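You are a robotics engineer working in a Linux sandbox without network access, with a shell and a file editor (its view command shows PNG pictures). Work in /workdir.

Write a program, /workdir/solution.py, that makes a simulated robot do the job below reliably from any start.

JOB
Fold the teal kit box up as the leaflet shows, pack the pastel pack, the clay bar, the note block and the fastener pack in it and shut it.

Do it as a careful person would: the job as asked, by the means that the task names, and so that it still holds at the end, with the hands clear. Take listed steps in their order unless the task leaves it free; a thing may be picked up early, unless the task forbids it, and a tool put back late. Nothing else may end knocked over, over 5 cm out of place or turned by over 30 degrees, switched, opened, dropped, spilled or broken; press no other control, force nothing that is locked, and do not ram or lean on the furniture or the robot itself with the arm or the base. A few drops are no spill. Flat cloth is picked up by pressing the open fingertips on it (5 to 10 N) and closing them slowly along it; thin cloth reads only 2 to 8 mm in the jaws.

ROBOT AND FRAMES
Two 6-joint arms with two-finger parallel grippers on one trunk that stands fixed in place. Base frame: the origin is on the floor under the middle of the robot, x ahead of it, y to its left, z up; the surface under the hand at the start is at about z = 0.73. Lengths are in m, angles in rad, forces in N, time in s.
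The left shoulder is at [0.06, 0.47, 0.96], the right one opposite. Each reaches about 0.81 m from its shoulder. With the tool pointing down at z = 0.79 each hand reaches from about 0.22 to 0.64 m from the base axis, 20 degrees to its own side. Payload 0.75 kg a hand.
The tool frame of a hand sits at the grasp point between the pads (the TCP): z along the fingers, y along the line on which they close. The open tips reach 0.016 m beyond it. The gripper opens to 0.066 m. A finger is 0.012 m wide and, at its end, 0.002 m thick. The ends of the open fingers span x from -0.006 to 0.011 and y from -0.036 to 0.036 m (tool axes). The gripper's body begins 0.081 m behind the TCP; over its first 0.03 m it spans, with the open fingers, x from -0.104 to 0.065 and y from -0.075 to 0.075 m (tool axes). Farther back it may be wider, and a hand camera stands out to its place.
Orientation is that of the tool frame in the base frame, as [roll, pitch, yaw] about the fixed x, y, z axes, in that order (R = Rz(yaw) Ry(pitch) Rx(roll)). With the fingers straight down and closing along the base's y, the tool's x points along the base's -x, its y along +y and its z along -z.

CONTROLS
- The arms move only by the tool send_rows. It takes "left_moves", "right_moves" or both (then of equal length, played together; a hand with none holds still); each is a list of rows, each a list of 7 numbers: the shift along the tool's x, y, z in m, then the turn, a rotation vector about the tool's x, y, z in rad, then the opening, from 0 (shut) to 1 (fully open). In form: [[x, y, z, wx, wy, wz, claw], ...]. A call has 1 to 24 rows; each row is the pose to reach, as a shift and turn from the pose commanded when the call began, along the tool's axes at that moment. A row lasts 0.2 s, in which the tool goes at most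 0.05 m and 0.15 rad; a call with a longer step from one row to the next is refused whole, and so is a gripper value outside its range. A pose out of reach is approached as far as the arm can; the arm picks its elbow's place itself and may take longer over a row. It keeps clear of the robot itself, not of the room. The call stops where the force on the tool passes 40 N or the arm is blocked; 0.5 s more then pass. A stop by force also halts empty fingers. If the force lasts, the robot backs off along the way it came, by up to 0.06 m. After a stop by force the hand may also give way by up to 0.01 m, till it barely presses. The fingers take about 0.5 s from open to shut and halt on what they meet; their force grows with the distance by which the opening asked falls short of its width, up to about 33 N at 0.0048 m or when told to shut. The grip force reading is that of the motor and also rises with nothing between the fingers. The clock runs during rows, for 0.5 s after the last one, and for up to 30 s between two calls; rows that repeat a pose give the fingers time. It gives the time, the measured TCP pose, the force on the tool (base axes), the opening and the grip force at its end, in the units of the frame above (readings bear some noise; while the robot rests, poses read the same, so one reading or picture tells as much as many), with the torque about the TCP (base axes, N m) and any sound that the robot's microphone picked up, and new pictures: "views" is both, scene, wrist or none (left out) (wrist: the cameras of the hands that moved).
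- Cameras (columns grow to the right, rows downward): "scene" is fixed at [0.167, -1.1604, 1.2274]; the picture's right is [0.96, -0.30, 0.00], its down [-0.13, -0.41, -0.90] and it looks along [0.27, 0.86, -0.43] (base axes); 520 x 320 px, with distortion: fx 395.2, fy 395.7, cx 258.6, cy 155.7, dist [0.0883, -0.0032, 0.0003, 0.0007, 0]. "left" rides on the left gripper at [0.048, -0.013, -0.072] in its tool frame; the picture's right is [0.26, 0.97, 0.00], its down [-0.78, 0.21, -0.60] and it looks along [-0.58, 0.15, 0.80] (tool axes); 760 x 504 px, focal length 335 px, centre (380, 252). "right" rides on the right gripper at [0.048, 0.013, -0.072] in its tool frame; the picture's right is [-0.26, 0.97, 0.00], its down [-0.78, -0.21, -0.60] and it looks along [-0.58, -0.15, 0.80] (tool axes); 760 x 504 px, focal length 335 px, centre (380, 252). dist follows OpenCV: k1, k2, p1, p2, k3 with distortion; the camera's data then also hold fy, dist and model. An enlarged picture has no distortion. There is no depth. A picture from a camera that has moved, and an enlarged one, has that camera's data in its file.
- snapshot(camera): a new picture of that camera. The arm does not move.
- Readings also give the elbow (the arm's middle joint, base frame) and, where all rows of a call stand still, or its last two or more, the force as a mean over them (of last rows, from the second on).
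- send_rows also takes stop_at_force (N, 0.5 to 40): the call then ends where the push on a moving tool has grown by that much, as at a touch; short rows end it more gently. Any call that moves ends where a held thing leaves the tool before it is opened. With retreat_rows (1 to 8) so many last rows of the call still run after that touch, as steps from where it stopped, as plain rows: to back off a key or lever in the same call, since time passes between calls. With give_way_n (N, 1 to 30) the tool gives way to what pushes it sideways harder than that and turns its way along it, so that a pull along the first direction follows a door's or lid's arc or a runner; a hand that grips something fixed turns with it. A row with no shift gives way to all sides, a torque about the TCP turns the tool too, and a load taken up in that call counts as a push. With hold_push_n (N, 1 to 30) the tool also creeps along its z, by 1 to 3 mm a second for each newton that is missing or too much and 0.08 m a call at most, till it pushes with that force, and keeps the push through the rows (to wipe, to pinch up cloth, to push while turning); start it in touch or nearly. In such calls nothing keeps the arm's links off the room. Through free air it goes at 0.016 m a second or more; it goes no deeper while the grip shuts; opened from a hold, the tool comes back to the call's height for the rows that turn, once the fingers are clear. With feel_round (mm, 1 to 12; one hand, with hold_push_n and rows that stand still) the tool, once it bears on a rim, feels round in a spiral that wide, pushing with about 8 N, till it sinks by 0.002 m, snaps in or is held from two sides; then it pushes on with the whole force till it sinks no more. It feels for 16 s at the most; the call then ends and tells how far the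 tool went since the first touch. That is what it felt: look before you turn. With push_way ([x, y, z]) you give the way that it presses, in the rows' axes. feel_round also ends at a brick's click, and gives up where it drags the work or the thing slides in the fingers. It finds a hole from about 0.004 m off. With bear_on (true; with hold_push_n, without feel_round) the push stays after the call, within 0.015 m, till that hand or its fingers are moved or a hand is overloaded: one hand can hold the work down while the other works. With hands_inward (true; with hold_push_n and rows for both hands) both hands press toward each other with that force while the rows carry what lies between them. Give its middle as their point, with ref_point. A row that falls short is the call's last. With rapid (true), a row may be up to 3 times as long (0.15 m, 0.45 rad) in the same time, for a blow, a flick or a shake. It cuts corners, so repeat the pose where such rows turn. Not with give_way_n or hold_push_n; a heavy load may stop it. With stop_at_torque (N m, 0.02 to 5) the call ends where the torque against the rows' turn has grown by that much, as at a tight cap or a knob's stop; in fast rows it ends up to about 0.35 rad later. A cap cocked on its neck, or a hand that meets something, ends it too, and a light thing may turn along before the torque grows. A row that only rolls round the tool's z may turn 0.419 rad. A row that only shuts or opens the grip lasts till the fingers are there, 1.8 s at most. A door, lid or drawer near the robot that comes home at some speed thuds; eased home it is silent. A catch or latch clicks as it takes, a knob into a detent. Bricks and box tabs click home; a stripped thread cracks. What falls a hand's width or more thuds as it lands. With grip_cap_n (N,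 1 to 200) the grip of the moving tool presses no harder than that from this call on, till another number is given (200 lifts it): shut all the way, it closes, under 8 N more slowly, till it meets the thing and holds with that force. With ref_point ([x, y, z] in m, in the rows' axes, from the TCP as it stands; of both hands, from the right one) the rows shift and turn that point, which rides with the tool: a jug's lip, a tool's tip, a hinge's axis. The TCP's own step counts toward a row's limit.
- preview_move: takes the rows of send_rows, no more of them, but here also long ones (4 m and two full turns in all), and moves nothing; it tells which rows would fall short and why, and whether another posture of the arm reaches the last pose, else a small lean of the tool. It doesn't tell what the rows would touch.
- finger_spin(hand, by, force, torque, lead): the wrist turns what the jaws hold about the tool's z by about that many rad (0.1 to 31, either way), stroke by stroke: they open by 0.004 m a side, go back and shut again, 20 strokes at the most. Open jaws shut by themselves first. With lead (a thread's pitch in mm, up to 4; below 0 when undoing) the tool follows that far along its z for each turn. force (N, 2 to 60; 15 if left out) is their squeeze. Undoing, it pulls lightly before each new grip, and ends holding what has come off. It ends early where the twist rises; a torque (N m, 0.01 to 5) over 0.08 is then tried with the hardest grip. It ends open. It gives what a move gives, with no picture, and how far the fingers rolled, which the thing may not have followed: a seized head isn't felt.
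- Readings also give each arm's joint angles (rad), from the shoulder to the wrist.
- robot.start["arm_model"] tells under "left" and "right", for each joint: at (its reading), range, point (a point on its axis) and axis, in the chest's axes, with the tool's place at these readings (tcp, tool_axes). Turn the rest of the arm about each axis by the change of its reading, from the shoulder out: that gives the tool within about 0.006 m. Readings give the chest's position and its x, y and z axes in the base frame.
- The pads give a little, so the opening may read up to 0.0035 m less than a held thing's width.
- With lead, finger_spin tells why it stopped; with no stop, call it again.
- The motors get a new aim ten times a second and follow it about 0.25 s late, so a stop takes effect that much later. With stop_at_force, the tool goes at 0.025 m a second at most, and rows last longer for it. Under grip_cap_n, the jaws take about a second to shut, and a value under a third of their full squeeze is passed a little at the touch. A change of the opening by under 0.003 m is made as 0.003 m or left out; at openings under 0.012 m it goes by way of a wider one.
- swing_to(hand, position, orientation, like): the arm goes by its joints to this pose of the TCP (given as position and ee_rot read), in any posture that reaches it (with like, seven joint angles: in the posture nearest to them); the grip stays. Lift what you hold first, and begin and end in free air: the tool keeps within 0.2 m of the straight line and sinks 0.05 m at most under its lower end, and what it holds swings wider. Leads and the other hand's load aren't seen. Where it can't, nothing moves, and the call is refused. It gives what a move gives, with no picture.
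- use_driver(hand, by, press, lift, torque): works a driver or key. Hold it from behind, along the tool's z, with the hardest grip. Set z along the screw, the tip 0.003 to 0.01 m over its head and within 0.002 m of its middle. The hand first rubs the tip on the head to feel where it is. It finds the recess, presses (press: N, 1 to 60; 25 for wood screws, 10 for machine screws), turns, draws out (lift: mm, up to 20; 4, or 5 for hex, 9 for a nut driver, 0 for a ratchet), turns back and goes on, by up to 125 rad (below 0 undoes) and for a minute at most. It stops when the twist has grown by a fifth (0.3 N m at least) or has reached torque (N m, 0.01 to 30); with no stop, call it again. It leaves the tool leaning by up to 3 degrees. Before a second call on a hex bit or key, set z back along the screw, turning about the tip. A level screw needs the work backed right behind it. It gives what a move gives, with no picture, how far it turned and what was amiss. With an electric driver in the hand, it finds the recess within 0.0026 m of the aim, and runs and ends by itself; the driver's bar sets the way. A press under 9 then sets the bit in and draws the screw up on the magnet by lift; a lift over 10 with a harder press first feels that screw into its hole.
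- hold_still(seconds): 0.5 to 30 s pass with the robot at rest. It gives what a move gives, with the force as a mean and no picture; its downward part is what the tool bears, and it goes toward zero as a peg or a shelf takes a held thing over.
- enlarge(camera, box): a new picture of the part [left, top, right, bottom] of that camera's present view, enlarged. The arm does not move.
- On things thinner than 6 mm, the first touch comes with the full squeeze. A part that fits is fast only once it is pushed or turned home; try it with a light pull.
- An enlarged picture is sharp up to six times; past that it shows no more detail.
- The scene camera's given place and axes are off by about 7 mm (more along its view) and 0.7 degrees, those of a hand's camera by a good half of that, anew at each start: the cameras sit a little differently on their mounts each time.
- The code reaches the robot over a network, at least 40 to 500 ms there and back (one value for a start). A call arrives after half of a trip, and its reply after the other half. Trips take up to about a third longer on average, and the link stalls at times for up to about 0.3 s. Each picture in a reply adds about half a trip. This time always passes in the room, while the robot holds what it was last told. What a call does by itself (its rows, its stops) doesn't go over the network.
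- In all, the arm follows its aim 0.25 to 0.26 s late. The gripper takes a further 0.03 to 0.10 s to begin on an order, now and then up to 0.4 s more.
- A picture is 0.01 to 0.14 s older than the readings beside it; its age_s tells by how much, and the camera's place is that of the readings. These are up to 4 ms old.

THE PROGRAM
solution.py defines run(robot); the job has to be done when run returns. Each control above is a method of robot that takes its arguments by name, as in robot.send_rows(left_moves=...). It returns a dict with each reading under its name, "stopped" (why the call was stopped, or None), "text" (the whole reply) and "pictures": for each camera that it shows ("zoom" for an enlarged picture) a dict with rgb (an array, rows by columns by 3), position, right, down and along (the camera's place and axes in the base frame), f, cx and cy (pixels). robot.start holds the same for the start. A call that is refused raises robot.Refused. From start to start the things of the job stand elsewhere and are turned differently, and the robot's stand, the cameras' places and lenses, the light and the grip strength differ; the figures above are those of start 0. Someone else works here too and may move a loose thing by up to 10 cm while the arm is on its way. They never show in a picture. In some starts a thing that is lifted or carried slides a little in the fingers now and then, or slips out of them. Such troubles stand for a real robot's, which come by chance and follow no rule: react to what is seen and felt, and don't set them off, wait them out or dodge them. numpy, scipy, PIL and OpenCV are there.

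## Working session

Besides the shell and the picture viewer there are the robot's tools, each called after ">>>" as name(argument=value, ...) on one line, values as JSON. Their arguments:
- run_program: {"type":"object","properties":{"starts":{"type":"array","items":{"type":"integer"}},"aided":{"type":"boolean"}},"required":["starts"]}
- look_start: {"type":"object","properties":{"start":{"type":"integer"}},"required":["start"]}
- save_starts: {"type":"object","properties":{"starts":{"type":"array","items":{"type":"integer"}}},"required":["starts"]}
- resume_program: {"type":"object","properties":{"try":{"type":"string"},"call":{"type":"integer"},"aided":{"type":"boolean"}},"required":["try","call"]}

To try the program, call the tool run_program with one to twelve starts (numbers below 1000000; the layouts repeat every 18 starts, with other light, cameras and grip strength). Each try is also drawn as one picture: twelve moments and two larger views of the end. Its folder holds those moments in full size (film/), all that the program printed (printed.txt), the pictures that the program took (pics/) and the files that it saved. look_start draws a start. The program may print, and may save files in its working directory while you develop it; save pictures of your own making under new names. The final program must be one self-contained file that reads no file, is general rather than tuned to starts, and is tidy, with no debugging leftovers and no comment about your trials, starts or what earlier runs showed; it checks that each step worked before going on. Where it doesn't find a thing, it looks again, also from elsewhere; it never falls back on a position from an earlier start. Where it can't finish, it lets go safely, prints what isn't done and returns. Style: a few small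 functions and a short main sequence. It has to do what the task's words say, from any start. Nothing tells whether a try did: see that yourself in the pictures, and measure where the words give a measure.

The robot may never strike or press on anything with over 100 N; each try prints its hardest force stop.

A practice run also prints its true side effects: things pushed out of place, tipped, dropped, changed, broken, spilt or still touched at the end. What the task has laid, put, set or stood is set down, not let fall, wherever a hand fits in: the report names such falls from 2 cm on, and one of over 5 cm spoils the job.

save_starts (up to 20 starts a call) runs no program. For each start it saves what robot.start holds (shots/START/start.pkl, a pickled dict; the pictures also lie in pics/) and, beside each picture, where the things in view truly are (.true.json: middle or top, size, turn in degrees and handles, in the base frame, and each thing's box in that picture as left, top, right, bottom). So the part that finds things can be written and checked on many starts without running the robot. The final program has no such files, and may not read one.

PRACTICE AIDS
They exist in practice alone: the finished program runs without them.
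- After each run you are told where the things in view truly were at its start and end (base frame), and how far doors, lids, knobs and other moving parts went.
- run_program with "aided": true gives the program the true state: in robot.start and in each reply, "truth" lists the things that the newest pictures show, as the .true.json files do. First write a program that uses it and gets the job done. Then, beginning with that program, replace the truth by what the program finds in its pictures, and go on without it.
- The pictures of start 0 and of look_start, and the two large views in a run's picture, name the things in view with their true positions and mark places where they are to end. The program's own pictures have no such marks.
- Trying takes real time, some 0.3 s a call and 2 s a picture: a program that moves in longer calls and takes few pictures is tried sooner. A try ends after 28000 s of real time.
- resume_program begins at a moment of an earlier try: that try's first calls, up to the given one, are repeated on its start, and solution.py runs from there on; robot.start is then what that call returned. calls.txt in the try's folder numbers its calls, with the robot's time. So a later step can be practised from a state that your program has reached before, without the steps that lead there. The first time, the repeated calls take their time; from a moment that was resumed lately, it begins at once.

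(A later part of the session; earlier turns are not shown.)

```bash
cd /workdir && cat src/30_vision.py src/40_survey.py src/45_track.py
```

```text
# ---------------------------------------------------------------- pictures

Camera = namedtuple("Camera", "t R f centre")
MOUNTS = {s: (vec(48.3, -12.8 * s, -72.4), Rotation.from_matrix(
    [[0.256 * s, -0.7756, -0.577], [0.9667, 0.2055 * s, 0.1526 * s], [0, -0.5969, 0.8023]]).as_matrix()) for s in (1, -1)}


def project(cam, points):
    q = (points - cam.t) @ cam.R
    return q[..., :2] / np.maximum(q[..., 2:], 1e-3) * cam.f + cam.centre


def onto_level(cam, pixels, z):
    rays = np.c_[(pixels - cam.centre) / cam.f, np.ones(len(pixels))] @ cam.R.T
    return cam.t + rays * ((z - cam.t[2]) / np.minimum(rays[:, 2:], -1e-3))


def sample(image, pixels, how=cv2.INTER_LINEAR):
    q = (pixels - 0.5).astype(np.float32).reshape(len(pixels), -1, 2)
    return cv2.remap(image, q[..., 0], q[..., 1], how)


def draw(cam, shape, solids):
    """The mask that these convex solids cover."""
    mask = np.zeros(shape[:2], np.uint8)
    for corners in solids:
        depth = (corners - cam.t) @ cam.R[:, 2] - 10
        near, far = depth < 0, depth >= 0
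        if far.any():
            f = (depth[far, None] / (depth[far, None] - depth[None, near]))[..., None]
            cut = corners[far, None] * (1 - f) + corners[None, near] * f
            pixels = project(cam, np.vstack([corners[far], cut.reshape(-1, 3)]))
            cv2.fillConvexPoly(mask, cv2.convexHull(np.round((pixels - 0.5) * 8).astype(np.int32)), 1, shift=3)
    return mask


def tealness(rgb):
    cold = (rgb[..., 1] + rgb[..., 2]) / 2
    return (cold - rgb[..., 0]) / (cold + rgb[..., 0] + 8)


class View:
    """One picture of a hand's camera, with the arm's readings at that moment."""

    def __init__(self, hands, arm):
        picture = hands.robot.snapshot(camera=arm.name)["pictures"][arm.name]
        self.arm, self.q, self.width = arm, arm.q, arm.width
        self.rgb = cv2.GaussianBlur(picture["rgb"].astype(np.float32), (0, 0), 0.8)
        self.f, self.centre = picture["f"], vec(picture["cx"], picture["cy"])

    def mounted(self, mount):
        """The camera in the frame of the TCP."""
        t, R = MOUNTS[self.arm.side]
        return Camera(t + mount[:3], rotv(mount[3:] / 1000) @ R, self.f, self.centre)

    def camera(self, offset=None, mount=None):
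        cam = self.mounted(self.arm.mount if mount is None else mount)
        p, R = self.arm.chain(self.q + (self.arm.offset if offset is None else offset) / 1000)[:2]
        return cam._replace(t=p + R @ (cam.t - TIP), R=R @ cam.R)


def nudged(cam, x):
    return cam._replace(t=cam.t + x[:3], R=rotv(x[3:6] / 1000) @ cam.R)


def steepest(level, allowed, reach):
    """For profiles sampled every half pixel from -reach-5 to reach+5: where the best allowed rise is, or nan."""
    i = np.arange(10, level.shape[1] - 10)
    at = i / 2 - reach - 5
    before, rise, after = (level[:, i + d + 1] - level[:, i + d - 1] for d in (-1, 0, 1))
    score = np.where(allowed(i) & (rise >= before) & (rise >= after), rise / (level[:, i + 6] + 1), 0)
    best = (np.arange(len(level)), (score * np.exp(-0.5 * (at / reach) ** 2)).argmax(1))
    fine = 0.25 * (before - after)[best] / np.minimum((before - 2 * rise + after)[best], -1e-6)
    return np.where(score[best] > 0.05, at[best[1]] + fine, np.nan)


def profiles(image, pixels, normals, reach):
    return sample(image, pixels[:, None] + normals[:, None] * np.arange(-reach - 5, reach + 5.1, 0.5)[:, None])


def across(cam, points, directions):
    """Pixels of the points, and unit normals there to lines in these directions."""
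    pixels = project(cam, points)
    d = project(cam, points + 0.1 * directions) - pixels
    return pixels, d[:, ::-1] * (1, -1) / (np.linalg.norm(d, axis=1)[:, None] + 1e-9)


def finger_edges(width):
    """Points, directions and sides of the fingers' outline as the hand's camera sees it, in the frame of the TCP."""
    rows = []
    for s in (1, -1):
        y = width / 2 + 0.14
        rows += [(8.27 + 0.206 * d, s * (y + 2.3 + 0.425 * d), 15.6 - d, 0.206, 0.425 * s, -1, s) for d in np.linspace(2, 26, 14)]
        rows += [(x, s * y, 15.6, 1, 0, 0, s) for x in np.linspace(0, 6.8, 8)]
        rows += [(-1.5 - 0.347 * d, s * (y + 0.094 * d), 15.6 - d, -0.347, 0.094 * s, -1, s) for d in np.linspace(2, 50, 18)]
    rows = np.array(rows)
    return rows[:, :3], rows[:, 3:6], rows[:, 6]


def match_fingers(views, mount, reach):
    """Finds the open fingers' outline in the mean of the views; gives the residuals as a function of the mount."""
    view, bright = views[0], np.mean([v.rgb.max(2) for v in views], 0)
    points, directions, side = finger_edges(view.width)
    cam = view.mounted(mount)
    pixels, normals = across(cam, points, directions)
    inside = project(cam, np.c_[side * 0 + 4, side * (view.width / 2 + 2), side * 0])
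    normals *= np.sign(np.sum((pixels - inside) * normals, 1))[:, None]
    level = profiles(bright, pixels, normals, reach)
    shift = steepest(level, lambda i: level[:, i + 5] > 1.5 * level[:, i - 5] + 8, reach)
    ok = np.isfinite(shift)
    target = np.sum(pixels * normals, 1)[ok] + shift[ok]
    return lambda m: np.sum(project(view.mounted(m), points[ok]) * normals[ok], 1) - target


def outline(cam, shape, box):
    """The box's outer edge in a picture: panel numbers, points on the blank and outward normals in the picture."""
    panel, flat = RIM[:, 0].astype(int), np.c_[RIM[:, 1:3], np.zeros(len(RIM))]
    middle = box.place(panel, flat)
    pixels, normals = across(cam, middle, box.place(panel, flat + np.c_[RIM[:, 3:], flat[:, 2]]) - middle)
    upper = np.sign(np.sum((project(cam, box.place(panel, flat + (0, 0, 1))) - pixels) * normals, 1))
    mask, found = draw(cam, shape, box.solids()), []
    for s in (1, -1):
        points = np.c_[flat[:, :2], s * upper * CARD / 2]
        pixels = project(cam, box.place(panel, points))
        covered = sample(mask, pixels[:, None] + s * normals[:, None] * vec(-2, 2, 4, 6)[:, None], cv2.INTER_NEAREST)
        ok = ((covered == (1, 0, 0, 0)).all(1) & ((middle - cam.t) @ cam.R[:, 2] > 25)
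              & (pixels > 8).all(1) & (pixels < vec(shape[1], shape[0]) - 8).all(1))
        found.append((panel[ok], points[ok], s * normals[ok]))
    return [np.concatenate(part) for part in zip(*found)]


def match_box(view, cam, box, reach):
    """Finds the edge between teal card and lighter ground; gives the residuals as a function of camera and box."""
    panel, points, normals = outline(cam, view.rgb.shape, box)
    if not len(panel):
        return lambda c, b: np.zeros(0)
    pixels = project(cam, box.place(panel, points))
    colours = profiles(view.rgb, pixels, normals, reach)
    red, teal = colours[..., 0], tealness(colours)
    shift = steepest(red, lambda i: ((np.maximum(teal[:, i - 6], teal[:, i - 10]) > 0.17) & (teal[:, i + 6] < 0.12)
                                     & (red[:, i + 4] > 1.6 * red[:, i - 4]) & (red[:, i + 6] > 45)), reach)
    ok = np.isfinite(shift)
    target = np.sum(pixels * normals, 1)[ok] + shift[ok]
    return lambda c, b: np.sum(project(c, b.place(panel[ok], points[ok])) * normals[ok], 1) - target


def register(view, box):
    """Matches one view of the flat blank, with the camera's pose free; None if it does not fit."""
    start, x = view.camera(), np.zeros(6)
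    for reach in (40, 30, 20, 12, 6, 3):
        match = match_box(view, nudged(start, x), box, reach)
        x, _, r = gauss_newton(lambda y: match(nudged(start, y), box), x, vec(12, 12, 8, 50, 50, 50), 0, reach / 4, 4)
    return match if (np.abs(r) < 1).sum() > max(50, 0.6 * len(r)) else None


def calibrate(hands, views, box):
    """Fits joint offsets, camera mounts and the blank's place to the views; gives the blank."""
    arms = (hands.left, hands.right)
    fingers = {}
    for arm in arms:
        own = [v for v in views if v.arm is arm]
        for reach in (25, 14, 8, 4, 3):
            fingers[arm] = match_fingers(own, arm.mount, reach)
            arm.mount = gauss_newton(fingers[arm], arm.mount, vec(3, 3, 3, 5, 5, 5), 0, reach / 4)[0]
    matches = [(v, m) for v in views if (m := register(v, box))]
    if min(sum(v.arm is arm for v, _ in matches) for arm in arms) < 3:
        raise Failed("the blank is not seen well enough")

    def residual(x):
        part = {arm: x[4 + 12 * i:16 + 12 * i] for i, arm in enumerate(arms)}
        return np.concatenate([m(v.camera(*np.split(part[v.arm], 2)), Box(*x[:4])) for v, m in matches]
                              + [3 * fingers[arm](part[arm][6:]) for arm in arms])

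    mean = np.r_[box.x, box.y, box.yaw, box.z, np.zeros(24)]
    sigma = np.r_[20, 20, 5, 3, np.tile([15, 10, 10, 40, 40, 40, 3, 3, 3, 5, 5, 5], 2)]
    x = mean + np.r_[np.zeros(10), hands.left.mount, np.zeros(6), hands.right.mount]
    for scale in (20, 4, 1.5):
        x, _, r = gauss_newton(residual, x, sigma, mean, scale, 2)
    hands.left.offset, hands.left.mount, hands.right.offset, hands.right.mount = np.split(x[4:], 4)
    DEBUG("calibrated", len(matches), len(views), np.median(np.abs(r)), x.round(1))
    return Box(*x[:4])


# ---------------------------------------------------------------- finding the blank

def axes(toward, lean, camera):
    """Tool axes: the wrist leans by `lean` to the heading `toward`, the camera's side faces the heading `camera`."""
    return Rz(toward) @ Ry(lean) @ Rz(camera - toward - 180) @ DOWN


def looking_at(point, R, distance):
    """The pose with these axes from which the camera sees the point past the open fingers."""
    return Pose(point - R @ (unit((-0.3, 0, 0.95)) * distance + vec(48, 0, -72) - TIP), R, OPEN)


def park(hands, arm):
    hands.swing(arm, Pose(vec(290, 370 * arm.side, 1040), axes(0, 0, 180), OPEN))


def survey(hands, box):
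    """Takes views of the blank from many postures of both arms, and calibrates on them."""
    views = []
    looks = {hands.right: ((0, 15, 180, 290), (-90, 20, 120, 250), (-90, 25, -110, 230), (180, 10, -150, 200),
                           (90, 15, 170, 220), (-150, 30, 150, 230), (0, 25, -140, 260)),
             hands.left: ((90, 25, 180, 290), (60, 35, 110, 250), (110, 35, -150, 230), (130, 35, 150, 210),
                          (90, 45, 90, 230), (45, 35, 170, 250), (100, 30, 60, 280))}
    for arm, other in ((hands.right, hands.left), (hands.left, hands.right)):
        park(hands, other)
        for toward, lean, camera, distance in looks[arm]:
            for toward_arm in range(0, 200, 20):
                target = box.origin + box.R @ vec(30, 0, 0) + vec(0, toward_arm * arm.side, 0)
                pose = looking_at(target, axes(toward, lean, camera), distance)
                q = arm.solve(pose.p, pose.R)
                if q is not None and q[2] > 0.55:
                    hands.swing(arm, pose)
                    hands.stay(arm)
                    views.append(View(hands, arm))
                    break
    return calibrate(hands, views, box)


# ---------------------------------------------------------------- following the box

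def card_map(view):
    """At a quarter of the size: +1 on teal card, -1 on light ground, 0 where something dark hides both."""
    rgb = cv2.resize(view.rgb, None, fx=0.25, fy=0.25, interpolation=cv2.INTER_AREA)
    teal = tealness(rgb)
    card = (teal > 0.2) & (np.abs(rgb[..., 1] - rgb[..., 2]) < 0.25 * rgb.max(2))
    return card.astype(float) - (~card & (rgb.max(2) > 70))


def overlap(maps, box):
    solids = box.solids()
    return sum(np.sum(draw(cam, card.shape, solids) * card) for cam, card in maps)


def search(views, box, loose):
    """Coarse place of the box and angles of the loose creases (name: range), by the area that it covers."""
    maps = [(c._replace(f=c.f / 4, centre=c.centre / 4), card_map(v)) for v in views for c in [v.camera()]]
    for step in (32, 16, 8, 4, 2):
        while True:
            moved = [Box(box.x + x, box.y + y, box.yaw + turned / 2, box.z, box.folds)
                     for x, y, turned in step * np.vstack([np.zeros(3), np.eye(3), -np.eye(3)])]
            best = int(np.argmax([overlap(maps, b) for b in moved]))
            box = moved[best]
            if best == 0:
                break
        for name, (low, high) in loose.items() if step in (8, 2) else ():
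            now = box.folds.get(name, 0)
            box = max((box.folded({name: a}) for a in [now, *np.arange(low, high + 1, 6)]),
                      key=lambda b: overlap(maps, b) - 0.15 * abs(b.folds[name] - now))
    return box


def fit(views, box, loose):
    """Fits the box's place and its creases to the views' edges; gives the box and how sure each angle is."""
    box = search(views, box, loose)
    names = [name for name in PANELS if name in loose or box.folds.get(name, 0)]
    cams = [v.camera() for v in views]

    def unpack(x):
        return (Box(x[0], x[1], x[2], box.z, dict(zip(names, x[3:]))),
                [nudged(cam, y) for cam, y in zip(cams, x[3 + len(names):].reshape(-1, 6))])

    x = mean = np.r_[box.x, box.y, box.yaw, [box.folds.get(name, 0) for name in names], np.zeros(6 * len(views))]
    sigma = np.r_[10, 10, 5, [12 if name in loose else 3 for name in names], np.tile([0.5] * 3 + [2] * 3, len(views))]
    for reach in (12, 6, 3):
        guess, seen_from = unpack(x)
        matches = [match_box(v, cam, guess, reach) for v, cam in zip(views, seen_from)]

        def residual(y):
            b, c = unpack(y)
            return np.concatenate([match(cam, b) for match, cam in zip(matches, c)])

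        x, covariance, r = gauss_newton(residual, x, sigma, mean, reach / 4, 2)
    found = unpack(x)[0]
    found.doubt = dict(zip(names, np.sqrt(np.diag(covariance))[3:]))
    found.support = int((np.abs(r) < 1).sum())
    DEBUG_FIT(views, box, loose, found, r)
    return found


def view_from(hands, arm, point, heading, slant=35, distance=300):
    """A view of the point from this heading, `slant` off the vertical."""
    for lean in (slant - 26, slant - 34, slant - 42):
        R = axes(heading, lean, heading)
        pose = Pose(point + Rz(heading) @ Ry(slant) @ vec(0, 0, distance) - R @ (MOUNTS[arm.side][0] - TIP), R, OPEN)
        q = arm.solve(pose.p, pose.R)
        if q is not None and q[2] > 0.45:
            break
    hands.swing(arm, pose)
    hands.stay(arm)
    return View(hands, arm)


def observe(hands, box, loose={}, centre=(0, 0, 0), headings=(-130, 155)):
    """Looks at the box with the right hand and gives it as it stands now."""
    point = box.origin + box.R @ vec(*centre)
    return fit([view_from(hands, hands.right, point, heading) for heading in headings], box, loose)
```

```bash
cd /workdir && cat dev/debug.py dev/h.py dev/dry.py dev/clear.py dev/lib.py; for f in e20 e22 e23 e25 e26 e27 e28 e29 e30; do echo "--- $f"; cat dev/$f.py; done
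```

```text
# ---- development only
import pickle, base64, time, re, zlib
np.set_printoptions(precision=1,suppress=True,linewidth=200)
def DEBUG(*a): print(*[round(float(x),2) if isinstance(x,(float,np.floating)) else x for x in a])
class Spy:
    def __init__(s,robot,n=0):
        s._r=robot; s.start=robot.start; s.Refused=robot.Refused; s.n=n; s.truth={}; s.last=robot.start; s._note(robot.start)
    def _note(s,r):
        for t in r.get('truth') or []: s.truth[t['name'].replace('teal kit box ','')]=dict(t,n=s.n)
        for l in r['text'].split('\n'):
            if not re.match(r'(clock|left_|right_|chest|left joints|right joints|stops so far|every row|taken)',l) and l.strip() and 'times; it has' not in l: print('   !',s.n,l[:95])
    def __getattr__(s,k):
        def f(**kw):
            r=getattr(s._r,k)(**kw); s.n+=1; s._note(r)
            if 'clock' in r: s.last=r
            return r
        return f
def short(n): return ''.join(w[0] for w in n.split()).upper() if n not in('lid','lid flap','front wall','back wall','wall top','inner wall') else n.split()[-1] if n in('lid flap','wall top') else n.split()[0]
SEEN={}
def rep(H,box,tag,cam=None):
    S=H.robot
    if cam: S.snapshot(camera=cam)
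    t=S.truth.get('teal kit box'); o=f"[{S.n}] {tag}: "
    o+=' '.join(f"{short(k)}={v['now']:.0f}"+('?' if v['n']<S.n else '') for k,v in sorted(S.truth.items()) if 'now' in v and abs(v["now"]-SEEN.get(k,0))>1.5)
    SEEN.update({k:v["now"] for k,v in S.truth.items() if "now" in v and abs(v["now"]-SEEN.get(k,0))>1.5})
    if t: o+=' box(%.0f %.0f %.0f y%.0f t%.0f)'%(*(np.array(t['centre'])*1000-box.origin),t['yaw']+90-box.yaw,t['tilt'])
    for a in (H.left,H.right):
        p=a.tip(a.q)[0]; e=box.R.T@(p-a.tip(a.goal)[0]); p=box.local(p)
        if p[2]<110: o+=' |%s %.0f %.0f %.0f e %.0f %.0f %.0f F %.0f %.0f %.0f w%.1f g%.0f'%(a.name[0],*p,*e,*(box.R.T@a.force),a.width,getattr(a,'grip',0))
    print(o)
def checkpoint(name,H,**st):
    r=H.robot; H.robot=None; H.heard=''
    open(f'ck_{name}.pkl','wb').write(pickle.dumps((r.n,H.left.__dict__,H.right.__dict__,{k:(v.__dict__ if isinstance(v,Box) else v) for k,v in st.items()}))); H.robot=r
    print('checkpoint',name,'at call',r.n)
def restore(robot):
    n,l,r,st=pickle.loads(base64.b64decode(CK)); H=Hands(Spy(robot,n)); H.left.__dict__.update(l); H.right.__dict__.update(r); FITS[0]=0
    for a in (H.left,H.right): a.push=a.push+np.zeros(3)
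    b=Box(0,0,0); b.__dict__.update(st['box']); st['box']=b
    return H,st
def true_box(S):
    t=S.truth['teal kit box']; return Box(t['centre'][0]*1000,t['centre'][1]*1000,t['yaw']+90)
def shot(H,box,arm,name):
    v=View(H,arm); im=np.ascontiguousarray(v.rgb.astype(np.uint8)); cam=v.camera()
    for c in box.solids():
        if ((c-cam.t)@cam.R[:,2]).min()>5: cv2.polylines(im,[np.round((project(cam,c[len(c)//2:])-.5)*8).astype(np.int32)],True,(255,60,60),1,cv2.LINE_AA,shift=3)
    cv2.imwrite(name+'.png',im[...,::-1]); return v
def zoom(H,box,p=(0,0,20),half=110):
    c=H.robot.start['pictures'].get('scene') if H.robot.start.get('pictures') and 'scene' in H.robot.start['pictures'] else None
    if c is None:
        if not hasattr(H,'_sc'): H._sc=H.robot.snapshot(camera='scene')['pictures']['scene']
        c=H._sc
    q=((box.origin+box.R@vec(*p))/1000-c['position'])@np.array([c['right'],c['down'],c['along']]).T
    x,y=q[:2]/q[2]*c['f']+(c['cx'],c['cy']); w=half/1000/q[2]*c['f']
    H.robot.enlarge(camera='scene',box=[int(max(0,x-w*1.6)),int(max(0,y-w)),int(min(520,x+w*1.6)),int(min(320,y+w))])
FITS=[0]
def overlay(v,box):
    im=np.ascontiguousarray(v.rgb.astype(np.uint8)); cam=v.camera()
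    for c in box.solids():
        if ((c-cam.t)@cam.R[:,2]).min()>5: cv2.polylines(im,[np.round((project(cam,(c[len(c)//2:]+c[:len(c)//2])/2)-.5)*8).astype(np.int32)],True,(255,60,60),1,cv2.LINE_AA,shift=3)
    return im
def pname(k): return k if isinstance(k,str) else short(('left ' if k[1]>0 else 'right ')+k[0].replace('wing','lid wing'))
def DEBUG_FIT(views,box,loose,found,r):
    FITS[0]+=1; n=FITS[0]
    print(f'  fit{n}: {found.x:.1f} {found.y:.1f} {found.yaw:.1f}',' '.join(f'{pname(k)}={a:.0f}~{found.doubt[k]:.0f}' for k,a in found.folds.items() if k in loose or abs(a)>2),f'n={found.support}/{len(r)}')
    if globals().get('OFFLINE'): return
    cv2.imwrite(f'fit{n:02d}.jpg',np.hstack([overlay(v,found) for v in views])[...,::-1])
    pickle.dump(([(cv2.imencode('.png',v.rgb.round().astype(np.uint8))[1],tuple(v.camera())) for v in views],box.__dict__,loose),open(f'fit{n:02d}.pkl','wb'))
LOG=[]
def DEBUG_LOG(H,r):
    for a in (H.left,H.right): LOG.append((a.name,a.q,a.refine(a.sent[0]+a.sent[1]@TIP,a.sent[1],a.q),a.goal,a.force,vec(*r[a.name+'_ft_torque'])))
    pickle.dump(LOG,open('log.pkl','wb'))
def shifted(pose,d): return pose._replace(p=pose.p+d)
def now(H,k): return H.robot.truth[k]['now']
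LOUD=[True]
def REP(H,box,tag,cam=None):
    if LOUD[0]: rep(H,box,tag,cam)
TN={'front':'front wall','top':'wall top','inner':'inner wall','back':'back wall','lid':'lid','flap':'lid flap'}
def tname(k): return TN.get(k) if isinstance(k,str) else ('left ' if k[1]>0 else 'right ')+k[0].replace('wing','lid wing')
def told(H,box,cam='scene'):
    if cam: H.robot.snapshot(camera=cam)
    T=H.robot.truth
    return box.folded({k:T[tname(k)]['now'] for k in PANELS if tname(k) in T and T[tname(k)]['n']>=H.robot.n-12})
def look(H,box,loose={},**k):
    park(H,H.left); box=observe(H,box,loose,**k); rep(H,box,'seen'); return box
"""Dry run of solution.py's kinematics: a robot that reaches every command."""
import sys,pickle,numpy as np,re
exec(open('/workdir/solution.py').read()); OFFLINE=True
def _play(self,paths,**o):
    for arm,path in paths.items():
        for q,g,p in path:
            if np.abs(q-arm.goal).max()>.45: print('   jump',arm.name,np.degrees(q-arm.goal).round(),arm.tip(q)[0])
            arm.goal=arm.q=q; arm.gap=g; arm.push=p
        if min(abs(q[4]) for q,_,_ in path)<.3: print('   near singular',arm.name,round(np.degrees(min(q[4] for q,_,_ in path))))
        if min(q[2] for q,_,_ in path)<.5: print('   near full reach',arm.name,arm.tip(q)[0])
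    return True
Hands.play=_play
class R:
    start=pickle.load(open('/workdir/shots/7/start.pkl','rb')); Refused=Exception
    def __getattr__(s,k): return lambda **kw: s.start
def observe(H,box,*a,**k): return box
def rep(H,box,tag,cam=None): print(tag,end='; ')
def zoom(*a,**k): pass
def shot(*a,**k): pass
def checkpoint(*a,**k): pass
def DEBUG_FIT(*a): pass
run(R())
exec(open('/workdir/dev/lib.py').read())
from scipy.spatial import ConvexHull
import itertools
def _bx(x,y,z): return np.array(list(itertools.product(x,y,z)),float)
def hand_solids(pose):
    pr=lambda P,w: np.array([(x,y,-d) for x,d in P for y in (-w,w)],float)
    S={'rail':_bx((-20,15),(-76,76),(-113,-90)),'cam':pr(((18,100),(18,105),(52,108),(62,96),(50,86)),22),
       'mount':pr(((-42,135),(-42,150),(-80,155),(-108,140),(-103,113),(-95,112)),32),'wrist':_bx((-42,20),(-35,35),(-230,-113))}
    for s in (1,-1):
        S['f+' if s>0 else 'f-']=np.array([(x,s*(pose.gap/2+y),-d) for d,xs,ys in ((0,(-4.9,4.9),(0,2.3)),(58,(-28,22),(4.5,27)),(90,(-22,15),(4.5,30))) for x in xs for y in ys])
    return {k:v@pose.R.T+pose.p for k,v in S.items()}
def cloud(c,step=2.5):
    h=ConvexHull(c); out=[]
    for i,j in {tuple(sorted(e)) for t in h.simplices for e in itertools.combinations(t,2)}:
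        n=int(np.linalg.norm(c[i]-c[j])/step)+2; out.append(c[i]+np.linspace(0,1,n)[:,None]*(c[j]-c[i]))
    return np.vstack(out),np.unique(h.equations.round(6),axis=0)
def dist(a,b):
    return min((a[0]@b[1][:,:3].T+b[1][:,3]).max(1).min(),(b[0]@a[1][:,:3].T+a[1][:,3]).max(1).min())
def gaps(pose,box=None,other=None,limit=8):
    A={k:cloud(v) for k,v in hand_solids(pose).items()}; B={}
    if box: B.update({pname(k):cloud(v) for k,v in zip(PANELS,box.solids())})
    if other: B.update({'o.'+k:cloud(v) for k,v in hand_solids(other).items()})
    B['platform']=cloud(_bx((-100,180),(-600,600),(600,833)),10)
    r={(a,b):dist(A[a],B[b]) for a in A for b in B}
    r.update({(a,'table'):A[a][0][:,2].min()-730 for a in A})
    return ' '.join(f'{a}/{b}={d:.0f}' for (a,b),d in sorted(r.items(),key=lambda t:t[1]) if d<(limit+12 if b[:2] in('o.','pl') else limit))
def render(items,name='m.png',centre=(380,-150,790),scale=1.1):
    """items: list of (box,[poses]); three orthographic views each"""
    rows=[]
    for box,poses in items:
        sol=[(v,(150,150,0)) for v in box.solids()]+[(v,c) for p,c in zip(poses,((60,60,220),(220,90,60),(60,160,60))) for v in hand_solids(p).values()]
        ims=[]
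        for ax,up in (((0,-1,0),(1,0,0)),((1,0,0),(0,0,1)),((0,-1,0),(0,0,1))):
            im=np.full((380,500,3),255,np.uint8); M=np.array([ax,-vec(*up)]).T; dep=np.cross(ax,up)
            for v,c in sorted(sol,key=lambda s:(s[0]@dep).mean()):
                h=cv2.convexHull(np.round((v-centre)@M*scale+(250,190 if up[0] else 270)).astype(np.int32)); o=im.copy(); cv2.fillConvexPoly(o,h,c); im=cv2.addWeighted(o,.35,im,.65,0); cv2.polylines(im,[h],True,c,1,cv2.LINE_AA)
            ims.append(im)
        rows.append(np.hstack(ims))
    cv2.imwrite(name,np.vstack(rows))
_EQ={}
def local_eq(gap):
    if gap not in _EQ: _EQ[gap]={k:np.unique(ConvexHull(v).equations.round(6),axis=0) for k,v in hand_solids(Pose(np.zeros(3),np.eye(3),gap)).items()}
    return _EQ[gap]
def clearance(pose,pts):
    q=(pts-pose.p)@pose.R
    return {k:(q@e[:,:3].T+e[:,3]).max(1).min() for k,e in local_eq(pose.gap).items()}
def box_pts(boxes,skip=('floor',),step=5):
    P=np.vstack([cloud(v,step)[0] for b in boxes for k,v in zip(PANELS,b.solids()) if k not in skip]); P=P[P[:,2]>737]
    return np.unique((P/2).round(),axis=0)*2
def hand_pts(poses): return np.unique((np.vstack([cloud(v,8)[0] for p in poses for v in hand_solids(p).values()])/4).round(),axis=0)*4
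H=Hands(Fake(7)); L,Rr=H.left,H.right
def reach(arm,poses):
    """least elbow margin along the poses (None: unreachable)"""
    q=None; m=9
    for p in poses:
        q2=arm.solve(p.p,p.R,q)
        if q2 is None or (q is not None and np.abs(q2-q).max()>1.2): return None
        q=q2; m=min(m,q[2])
    return m
def span(arm,p): return np.linalg.norm(p.p-p.R@(TIP+vec(0,0,199.8))-arm.shoulder)
def arm_pts(arm,poses):
    out=[hand_pts(poses)]
    ring=np.array([(a,b,c) for a in(-1,0,1) for b in(-1,0,1) for c in(-1,0,1) if a or b or c]); ring=ring/np.linalg.norm(ring,axis=1)[:,None]*32
    for p in poses:
        q=arm.solve(p.p,p.R)
        if q is None: continue
        pts=arm.chain(q)[2]
        out.append((pts[2]+np.linspace(0,1,12)[:,None,None]*(pts[4]-pts[2])+ring).reshape(-1,3))
    return np.vstack(out)
def room(P):
    """clearance of points from table, platform, easel keep-out"""
    return dict(table=P[:,2].min()-730,plat=np.maximum(P[:,0]-180,P[:,2]-833).min(),easel=np.max([P[:,1]+265,(390+.35*(P[:,2]-730)-P[:,0])*.94,P[:,2]-1000],0).min())
from scipy.spatial import cKDTree
def fmt(d,lim=99): return ' '.join(f'{k}={v:.0f}' for k,v in sorted(d.items(),key=lambda t:t[1]) if v<lim)
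LOCKED={('side',1):89,('side',-1):89,('front ear',1):89,('front ear',-1):89,'front':89,'top':86,'inner':94}
import glob
for _f in sorted(glob.glob('/workdir/src/*.py'))+['/workdir/dev/debug.py']: exec(compile(open(_f).read(),_f,'exec'))
class Fake:
    def __init__(s,start): s.start=pickle.load(open(f'/workdir/shots/{start}/start.pkl','rb'))
def layout(s):
    import json
    t={}
    for c in ('scene','left','right'): t.update({x['name']:x for x in json.load(open(f'/workdir/shots/{s}/pics/000_{c}.true.json'))['things']})
    b=t['teal kit box']; return Box(b['centre'][0]*1000,b['centre'][1]*1000,b['yaw']+90),t
--- e20
def run(robot):
    H,st=restore(robot); box=st['box']; L,Rr=H.left,H.right; LOUD[0]=False
    for s in (-1,1):
        for _ in range(3):
            if box.folds.get(('side',s),0)<76:
                fold_side(H,box,s); box=look(H,box,{('side',s):(0,100),('front ear',s):(-30,0),('back ear',s):(-30,0)}); park(H,Rr)
    checkpoint('side',H,box=box)
    hold_down(H,L,pressing(box,170,93,115,38,205,10))
    for s in (1,-1): fold_ear(H,box,-1,s)
    let_go(H,L); box=box.folded({('front ear',s):88 for s in (1,-1)})
    box=look(H,box); box=carry(H,box,375,-125); park(H,Rr)
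    checkpoint('ears',H,box=box)
    crease_front(H,box); box=look(H,box,{'front':(0,90)}); park(H,Rr)
    checkpoint('creased',H,box=box)
    hold_down(H,L,pressing(box,38,12,100,32,10)._replace(push=vec(-2,0,-21)))
    raise_front(H,box); LOUD[0]=True
    checkpoint('hooked',H,box=box)
    roll_front(H,box)
    checkpoint('squeezed',H,box=box)
    let_go(H,L)
    p=box.pose((-59,25,51),axes(90,35,90),1.5)
    H.swing(L,raised(backed(p,30),30)); H.line(L,raised(p,6)); H.settle(L)
    H.line(L,p._replace(push=vec(0,0,-10)),speed=3); H.stay(L); rep(H,box,f'press','left')
    for cap in (12,7):
        H.stay(Rr,0,6,grip_cap_n=cap); rep(H,box,f'cap{cap}','left')
    for f in (18,26):
        H.line(L,p._replace(push=vec(0,0,-f)),speed=3); H.stay(L); rep(H,box,f'press{f}','left')
    H.stay(Rr,30,3,grip_cap_n=200); rep(H,box,'open','left')
    H.line(L,raised(p,4),raised(backed(p,30),30)); rep(H,box,'off','left')
    release(H,Rr,30); rep(H,box,'free','right')
    checkpoint('rolled',H,box=box)
--- e22
def run(robot):
    H,st=restore(robot); box=st['box']; L,Rr=H.left,H.right; LOUD[0]=False
    box=Box(372.5,-125,0,box.z,{**box.folds,'front':89,'top':85,'inner':94})
    box=look(H,box); box=carry(H,box,310,-100); park(H,Rr)
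    hold_down(H,L,pressing(box,200,95,95,43,180,12))
    for s in (1,-1): fold_ear(H,box,1,s); rep(H,box,'ear','right')
    let_go(H,L); box=box.folded({('back ear',s):88 for s in (1,-1)})
    box=look(H,box); park(H,Rr)
    checkpoint('backears',H,box=box); LOUD[0]=True
    hold_down(H,L,pressing(box,-15,12,100,32,90,20))
    pose=Arc(box,(66.5,-93),0,153,260).turn_up(H,Rr,0,93,(5,5),OPEN)
    rep(H,box,'up','right'); zoom(H,box,(50,0,60),160)
    checkpoint('backup',H,box=box)
--- e23
def run(robot):
    H,st=restore(robot); box=st['box']; L,Rr=H.left,H.right
    crease_back(H,box)
    box=look(H,box,{'back':(0,60),'lid':(-10,20)},centre=(80,0,20)); park(H,Rr)
    checkpoint('pried',H,box=box)
    reach,rest=chord(box,('wing',-1),(218.7,-95),(66.5,0),0)
    hold_down(H,L,pressing(box,-15,12,100,32,90,20))
    pose=Arc(box,(66.5,-95),0,reach,200).turn_up(H,Rr,rest,100,(8,4),40); rep(H,box,'up','right')
    zoom(H,box,(50,0,60),160)
    checkpoint('backup',H,box=box)
--- e25
def run(robot):
    H,st=restore(robot); box=st['box']; L,Rr=H.left,H.right
    g=lambda b,l,gap: wing_grip(box.folded({'back':b,'lid':l}),-1,0,gap)
    H.line(Rr,g(91,6,12),speed=6); H.line(Rr,g(91,6,0)); H.stay(Rr,0,3); rep(H,box,'pinch','scene')
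    H.robot.hold_still(seconds=12)
    for b,l in ((88,20),(70,42),(50,62)):
        H.line(Rr,g(b,l,0),speed=8); rep(H,box,f'{b} {l}','scene')
    H.line(Rr,g(55,34,0),speed=8); release(H,Rr,30); let_go(H,L); rep(H,box,'free','scene')
    box=box.folded({'back':55,'lid':34})
    box=look(H,box,{'back':(30,80),'lid':(0,60)},centre=(60,0,60))
    box=carry(H,box,322,-115)
    box=look(H,box,{'back':(30,80),'lid':(0,60)},centre=(60,0,60)); park(H,Rr)
    checkpoint('stand',H,box=box)
    pinch(H,L,on_front_wall(box,30)); H.line(L,L.pose._replace(push=vec(0,0,-8))); rep(H,box,'held','left')
    checkpoint('held',H,box=box)
    s=-1
    pinch(H,Rr,wing_grip(box,s,0,36)); rep(H,box,'wing','right')
    for a in (45,90,115,135,148,160):
        H.line(Rr,*[wing_grip(box,s,x,0) for x in np.linspace(a-12,a,2)]); rep(H,box,f'tw{a}','scene')
    zoom(H,box,(50,0,100),130)
    H.robot.hold_still(seconds=12)
    H.line(Rr,*[wing_grip(box,s,x,0) for x in np.linspace(150,95,5)]); release(H,Rr,20); rep(H,box,'rel','scene')
    checkpoint('wing1',H,box=box)
--- e26
def run(robot):
    H,st=restore(robot); box=st['box']; L,Rr=H.left,H.right
    box=box.folded({("wing",-1):92,"lid":22})
    box=observe(H,box,{'back':(30,80),'lid':(0,60)},centre=(60,0,60))
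    fold_wing(H,box,1); box=box.folded({('wing',1):92})
    box=observe(H,box,{'back':(30,80),'lid':(0,60),('wing',1):(0,110),('wing',-1):(0,110),'flap':(-20,20)},centre=(60,0,60))
    checkpoint('wings',H,box=box)
    b,l=box.folds['back'],box.folds['lid']
    g=flap_grip(box,58,36,0,10); pinch(H,Rr,Pose(flap_grip(box,b,l,0,0).p,g.R,44),g); b,l=58,36; rep(H,box,'pinch','scene')
    for f in (.25,.5,.75,1):
        H.line(Rr,*[flap_grip(box,b+x*(8-b),l*(1-x),130*x,0) for x in np.linspace(f-.17,f,3)]); rep(H,box,f'tw{f}','scene')
    H.line(Rr,*[flap_grip(box,8,0,a,0) for a in (118,105)]); release(H,Rr,24); rep(H,box,'rel','scene')
    checkpoint('flap1',H,box=box)
    zoom(H,box,(100,0,30),130)
    box=observe(H,box.folded({'back':10,'lid':0,'flap':65}),{'back':(0,60),'lid':(-10,40),'flap':(30,100)},centre=(110,0,20))
    checkpoint('flap2',H,box=box)
--- e27
def run(robot):
    H,st=restore(robot); box=st['box']; L,Rr=H.left,H.right
    f=[box.folds[k] for k in ('back','lid','flap')]
    H.swing(Rr,on_flap(box,*f,clear=70)); H.line(Rr,on_flap(box,*f,clear=12)); H.settle(Rr)
    for a,p in (((f[0]/2,f[1]*.8,f[2]+12),(0,0,-2)),((2,10,100),(-2,0,-3)),((0,2,125),(-3,0,-5)),((0,0,148),(-3,0,-7)),((0,0,162),(-2,0,-9))):
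        H.line(Rr,on_flap(box,*a,p),speed=6); rep(H,box,str(np.round(a)),'scene')
    H.robot.hold_still(seconds=12); zoom(H,box,(150,0,30),100)
    H.line(Rr,on_flap(box,0,0,135),on_flap(box,2,5,110),on_flap(box,12,14,98,clear=15),speed=8); rep(H,box,'off','scene')
    H.line(Rr,raised(Rr.pose,60))
    box=observe(H,box.folded({'back':10,'lid':10,'flap':98}),{'back':(0,60),'lid':(-10,40),'flap':(60,120)},centre=(110,0,20))
    checkpoint('folded',H,box=box)
    reach,rest=chord(box,'lid',(232.3,0),(66.5,0),0)
    Arc(box,(66.5,-15),0,reach-2,200,tilt=20).turn_up(H,Rr,rest,85,(2,2),OPEN)
    for b,l in ((85,20),(88,35),(89,48)):
        H.line(Rr,on_lid(box,b,l,5,(-1,0,-1)),speed=8); rep(H,box,f'{b} {l}','scene')
    checkpoint('half',H,box=box)
    release(H,L,26); rep(H,box,'holder off','scene')
    for b,l in ((89,60),(89,70),(89,77),(89,84),(90,90)):
        H.line(Rr,on_lid(box,b,l,10,(0,0,-3)),speed=5); rep(H,box,f'{b} {l}','scene')
    zoom(H,box,(0,0,30),100)
    for n in (8,16):
        H.line(Rr,on_lid(box,90,90,10,(0,0,-n)),speed=3); rep(H,box,f'{n}N','scene')
    H.line(Rr,raised(Rr.pose,60),speed=5); rep(H,box,'free','right'); zoom(H,box,(0,0,30),100)
--- e28
def run(robot):
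    H,st=restore(robot); box=st['box']; L,Rr=H.left,H.right
    reach,rest=chord(box,'lid',(232.3,0),(66.5,0),0); LOUD[0]=False
    Arc(box,(66.5,-15),0,reach-2,200,tilt=20).turn_up(H,Rr,rest,85,(2,2),OPEN)
    H.line(Rr,on_lid(box,75,32,104,5),on_lid(box,85,40,108,5,push=(-1,0,-1)),on_lid(box,90,49,106,5,push=(-1,0,-1)),speed=8); rep(H,box,'138','scene')
    H.line(L,L.pose._replace(p=L.pose.p-box.R@vec(3,0,0),gap=16,push=np.zeros(3))); release(H,L,16); park(H,L); rep(H,box,'holder off','scene')
    checkpoint('half',H,box=box)
    for b,l,a,lean,gap in ((90,55,98,3,66),(90,61,88,0,66),(90,67,78,-3,52),(90,71,76,-5,42),(90,75,76,-5,42),(90,79,76,-3,44),(90,83,80,4,60),(90,90,88,10,66)):
        H.line(Rr,on_lid(box,b,l,a,lean,gap,(0,0,-3)),speed=5); rep(H,box,f'{b} {l}','scene')
        if l==71: zoom(H,box,(0,0,30),100)
    for n in (8,16):
        H.line(Rr,on_lid(box,90,90,88,10,66,(0,0,-n)),speed=3); rep(H,box,f'{n}N','scene')
    zoom(H,box,(0,0,30),100); checkpoint('pressed',H,box=box)
    H.line(Rr,raised(Rr.pose,15),speed=3); rep(H,box,'free','scene'); zoom(H,box,(0,0,30),100)
--- e29
def run(robot):
    H,st=restore(robot); box=st['box']; L,Rr=H.left,H.right
    reach,rest=chord(box,'lid',(232.3,0),(66.5,0),0); LOUD[0]=False
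    Arc(box,(66.5,-5),0,reach-2,200,tilt=20).turn_up(H,Rr,rest,85,(2,2),OPEN)
    H.line(Rr,on_lid(box,75,32,104,5),on_lid(box,85,40,108,5,push=(-1,0,-1)),on_lid(box,90,49,106,5,push=(-1,0,-1)),speed=8); rep(H,box,'138','scene')
    H.line(L,L.pose._replace(gap=14,push=np.zeros(3))); release(H,L,14); park(H,L); rep(H,box,'holder off','scene')
    checkpoint('half',H,box=box)
    for b,l,a,lean,gap in ((90,55,92,0,66),(90,61,86,-3,62),(90,67,78,-5,50),(90,71,76,-5,45),(90,75,76,-5,45),(90,79,76,-3,47),(90,83,80,4,60),(90,90,88,10,66)):
        H.line(Rr,on_lid(box,b,l,a,lean,gap,(0,0,-3)),speed=5); rep(H,box,f'{b} {l}','scene')
    H.line(Rr,on_lid(box,90,90,88,10,66,(0,0,-12)),speed=3); rep(H,box,f'12N','scene')
    checkpoint('pressed',H,box=box)
    H.robot.hold_still(seconds=12)
    H.line(Rr,raised(Rr.pose,40),speed=3); rep(H,box,'free','scene'); H.robot.hold_still(seconds=30); rep(H,box,'later','scene');zoom(H,box,(0,0,30),100)
--- e30
def run(robot):
    H,st=restore(robot); box=st['box']; L,Rr=H.left,H.right
    box=Box(box.x-2,box.y-1,box.yaw-2,box.z,box.folds)
    p=box.pose((77,0,33),axes(110,40,-90),1.5)
    H.swing(L,raised(backed(p,50),50)._replace(p=raised(backed(p,50),50).p+(15,0,0))); H.line(L,shifted(p,(8,0,0))); H.settle(L); H.line(L,p._replace(push=vec(-1,0,0)),speed=3); rep(H,box,'stop','scene')
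    H.line(Rr,on_lid(box,90,52,100,2,66,(0,0,-2)),speed=5)
    for b,l,a,lean,gap,f in ((90,57,92,-6,66,0),(90,62,84,-8,60,1),(90,66,78,-8,48,3),(90,70,76,-8,44,5),(90,75,76,-6,44,5),(90,79,76,-3,46,3),(90,83,80,4,60,0),(90,90,88,10,66,0)):
        H.play({L:[(L.goal,1.5,vec(-1-f,0,0))],Rr:H.straight(Rr,[on_lid(box,b,l,a,lean,gap,(f,0,-3))],5)}); rep(H,box,f'{b} {l}','scene')
        if l==70: zoom(H,box,(0,0,30),100)
    H.line(Rr,on_lid(box,90,90,88,10,66,(0,0,-12)),speed=3); rep(H,box,f'12N','scene')
    checkpoint('pressed',H,box=box)
    H.robot.hold_still(seconds=12)
    H.line(Rr,raised(Rr.pose,40),speed=3); rep(H,box,'free','scene'); H.line(L,raised(shifted(L.pose,(15,0,0)),30)); H.robot.hold_still(seconds=30); rep(H,box,'later','scene');zoom(H,box,(0,0,30),100)
```

View /workdir/start0/pics/000_scene.png

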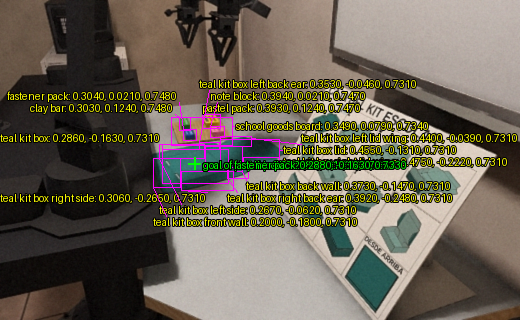

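```bash
cd /workdir; ls runs | tail -8; ls runs/058_start7; cat runs/058_start7/printed.txt | cut -c1-250; cat runs/056_start7/printed.txt | cut -c1-250
```

```text
051_start7
052_start7
053_start7
054_start7
055_start7
056_start7
057_start7
058_start7
calls.txt
ck_pressed.pkl
film
film.png
log.pkl
pics
printed.txt
solution.py
[529] stop: back=91 front=89 inner=96 LBE=90 LLW=92 LS=91 lid=66 flap=66 RBE=90 RLW=91 RS=92? top=83 box(-20 -4 -0 y0 t0) |l 75 -4 35 e -2 -4 2 F 8 -9 -2 w1.6 g0
[532] 90 57:  box(-20 -4 -0 y0 t0) |l 74 -4 35 e -3 -4 2 F 7 -7 -2 w1.6 g0 |r -43 4 89 e -1 -2 -3 F 2 3 1 w65.6 g0
[534] 90 62: lid=70 flap=92 box(-21 -4 -0 y1 t0) |l 73 -4 35 e -4 -4 2 F 3 -1 -1 w1.3 g0 |r -41 3 76 e -4 -2 -6 F -3 -2 4 w59.5 g1
[536] 90 66: back=85 lid=78 flap=114 box(-21 -3 -0 y0 t0) |l 75 -3 35 e -2 -3 2 F 7 -2 1 w0.6 g0 |r -38 6 70 e -10 0 -4 F -11 -6 4 w48.6 g4
   ! 537 left hand out of reach, approached as far as the arm can: row 1 (row 1: the arm would meet the 
[538] 90 70:  box(-19 -2 -0 y0 t0) |l 77 -2 36 e 0 0 0 F 10 -6 -1 w0.6 g0 |r -37 7 68 e -11 2 -1 F -12 -4 4 w47.0 g5
   ! 540 left hand out of reach, approached as far as the arm can: row 1 (row 1: the arm would meet the 
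   ! 540 right hand out of reach, approached as far as the arm can: row 1 (row 1: the arm would meet the
[541] 90 75: RFE=90 box(-17 -1 -0 y-1 t0) |l 78 -2 37 e 0 0 0 F 9 -3 1 w0.6 g0 |r -36 9 68 e 0 0 0 F -11 -2 5 w45.1 g4
   ! 542 left hand out of reach, approached as far as the arm can: row 1 (row 1: the arm would meet the 
   ! 542 right hand out of reach, approached as far as the arm can: row 1 (row 1: the arm would meet the
[543] 90 79:  box(-17 -1 -0 y-1 t0) |l 78 -2 37 e 0 0 0 F 10 -3 0 w0.6 g0 |r -36 9 68 e 0 0 0 F -9 -1 4 w45.1 g4
   ! 544 left hand out of reach, approached as far as the arm can: row 1 (row 1: the arm would meet the 
   ! 544 right hand out of reach, approached as far as the arm can: row 1 (row 1: the arm would meet the
[545] 90 83: lid=74 flap=119 box(-17 -2 -0 y0 t0) |l 77 -3 37 e 0 0 0 F 9 -2 -1 w0.6 g0 |r -29 7 69 e 0 0 0 F -8 -4 3 w51.8 g2
   ! 546 left hand out of reach, approached as far as the arm can: row 1 (row 1: the arm would meet the 
   ! 546 right hand out of reach, approached as far as the arm can: row 1 (row 1: the arm would meet the
[547] 90 90: back=87 lid=69 box(-18 -4 -0 y0 t0) |l 74 -5 38 e 0 0 0 F 7 -2 -0 w1.0 g0 |r -25 5 69 e 0 0 0 F -6 -4 2 w61.1 g1
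   ! 548 right hand out of reach, approached as far as the arm can: row 1 (row 1: the arm would meet the
[549] 12N:  box(-18 -4 -0 y0 t0) |l 74 -5 38 e -1 -0 0 F 6 -2 1 w1.0 g0 |r -24 5 69 e 0 0 0 F -3 -2 2 w65.9 g0
checkpoint pressed at call 549
[552] free: lid=65 flap=71 box(-30 -11 -0 y6 t0) |l 54 -16 42 e -20 -12 4 F 2 -3 3 w1.6 g0
[555] later: back=74 lid=60 box(-46 -13 -0 y11 t0) |l 60 -18 66 e -29 -13 -1 F -2 0 -10 w1.9 g1
[540] 138: back=91 front=90 inner=98 LBE=90 LFE=90 LLW=92 LS=89 lid=48 flap=90 RBE=90 RLW=91 RS=92 top=82 box(-8 -2 -0 y1 t0) |l -66 39 29 e -1 -2 -0 F 1 -1 5 w8.6 g33
   ! 541 left hand out of reach, approached as far as the arm can: row 1 (row 1: the arm would meet the 
[545] holder off:  box(-11 -3 -0 y-3 t0)
checkpoint half at call 545
[547] 90 55: lid=54 box(-11 -3 -0 y-4 t0) |r -46 -17 101 e -0 -2 -3 F 1 -0 4 w65.9 g0
[549] 90 61: lid=60 box(-11 -3 -0 y-4 t0) |r -43 -17 86 e -0 -2 -2 F 1 0 4 w65.9 g0
[551] 90 67: lid=68 flap=100 box(-10 -3 -0 y-4 t0) |r -33 -17 72 e -2 -2 -3 F -0 1 4 w51.8 g0
[553] 90 71: back=85 lid=76 flap=126 box(-10 -2 -0 y-5 t0) |r -26 -16 69 e -0 -1 -0 F -1 -1 8 w44.5 g7
[557] 90 75: lid=77 RFE=90 box(-9 -1 -0 y-5 t0) |r -26 -15 66 e 1 -0 3 F -1 -2 11 w44.8 g8
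[559] 90 79: lid=80 box(-8 0 -0 y-5 t0) |r -28 -14 62 e 2 1 2 F -4 -5 9 w46.7 g8
[561] 90 83: back=91 lid=84 flap=103 box(-11 -2 -0 y-5 t0) |r -42 -16 56 e 0 -1 -2 F -4 -3 3 w59.8 g0
[563] 90 90: lid=91 box(-19 -1 -0 y-6 t0) |r -52 -16 50 e 2 -0 -1 F -3 -3 4 w64.0 g0
[565] 8N: lid=93 box(-19 -2 -0 y-6 t0) |r -52 -17 48 e 2 -1 -4 F 0 2 4 w63.7 g0
[567] 16N:  box(-19 -2 -0 y-6 t0) |r -52 -17 47 e 2 -1 -5 F -0 2 13 w63.7 g0
checkpoint pressed at call 568
[570] free: back=86 lid=82 box(-22 -3 -0 y-7 t0) |r -52 -17 67 e 2 -1 0 F -1 0 -3 w63.7 g0
```

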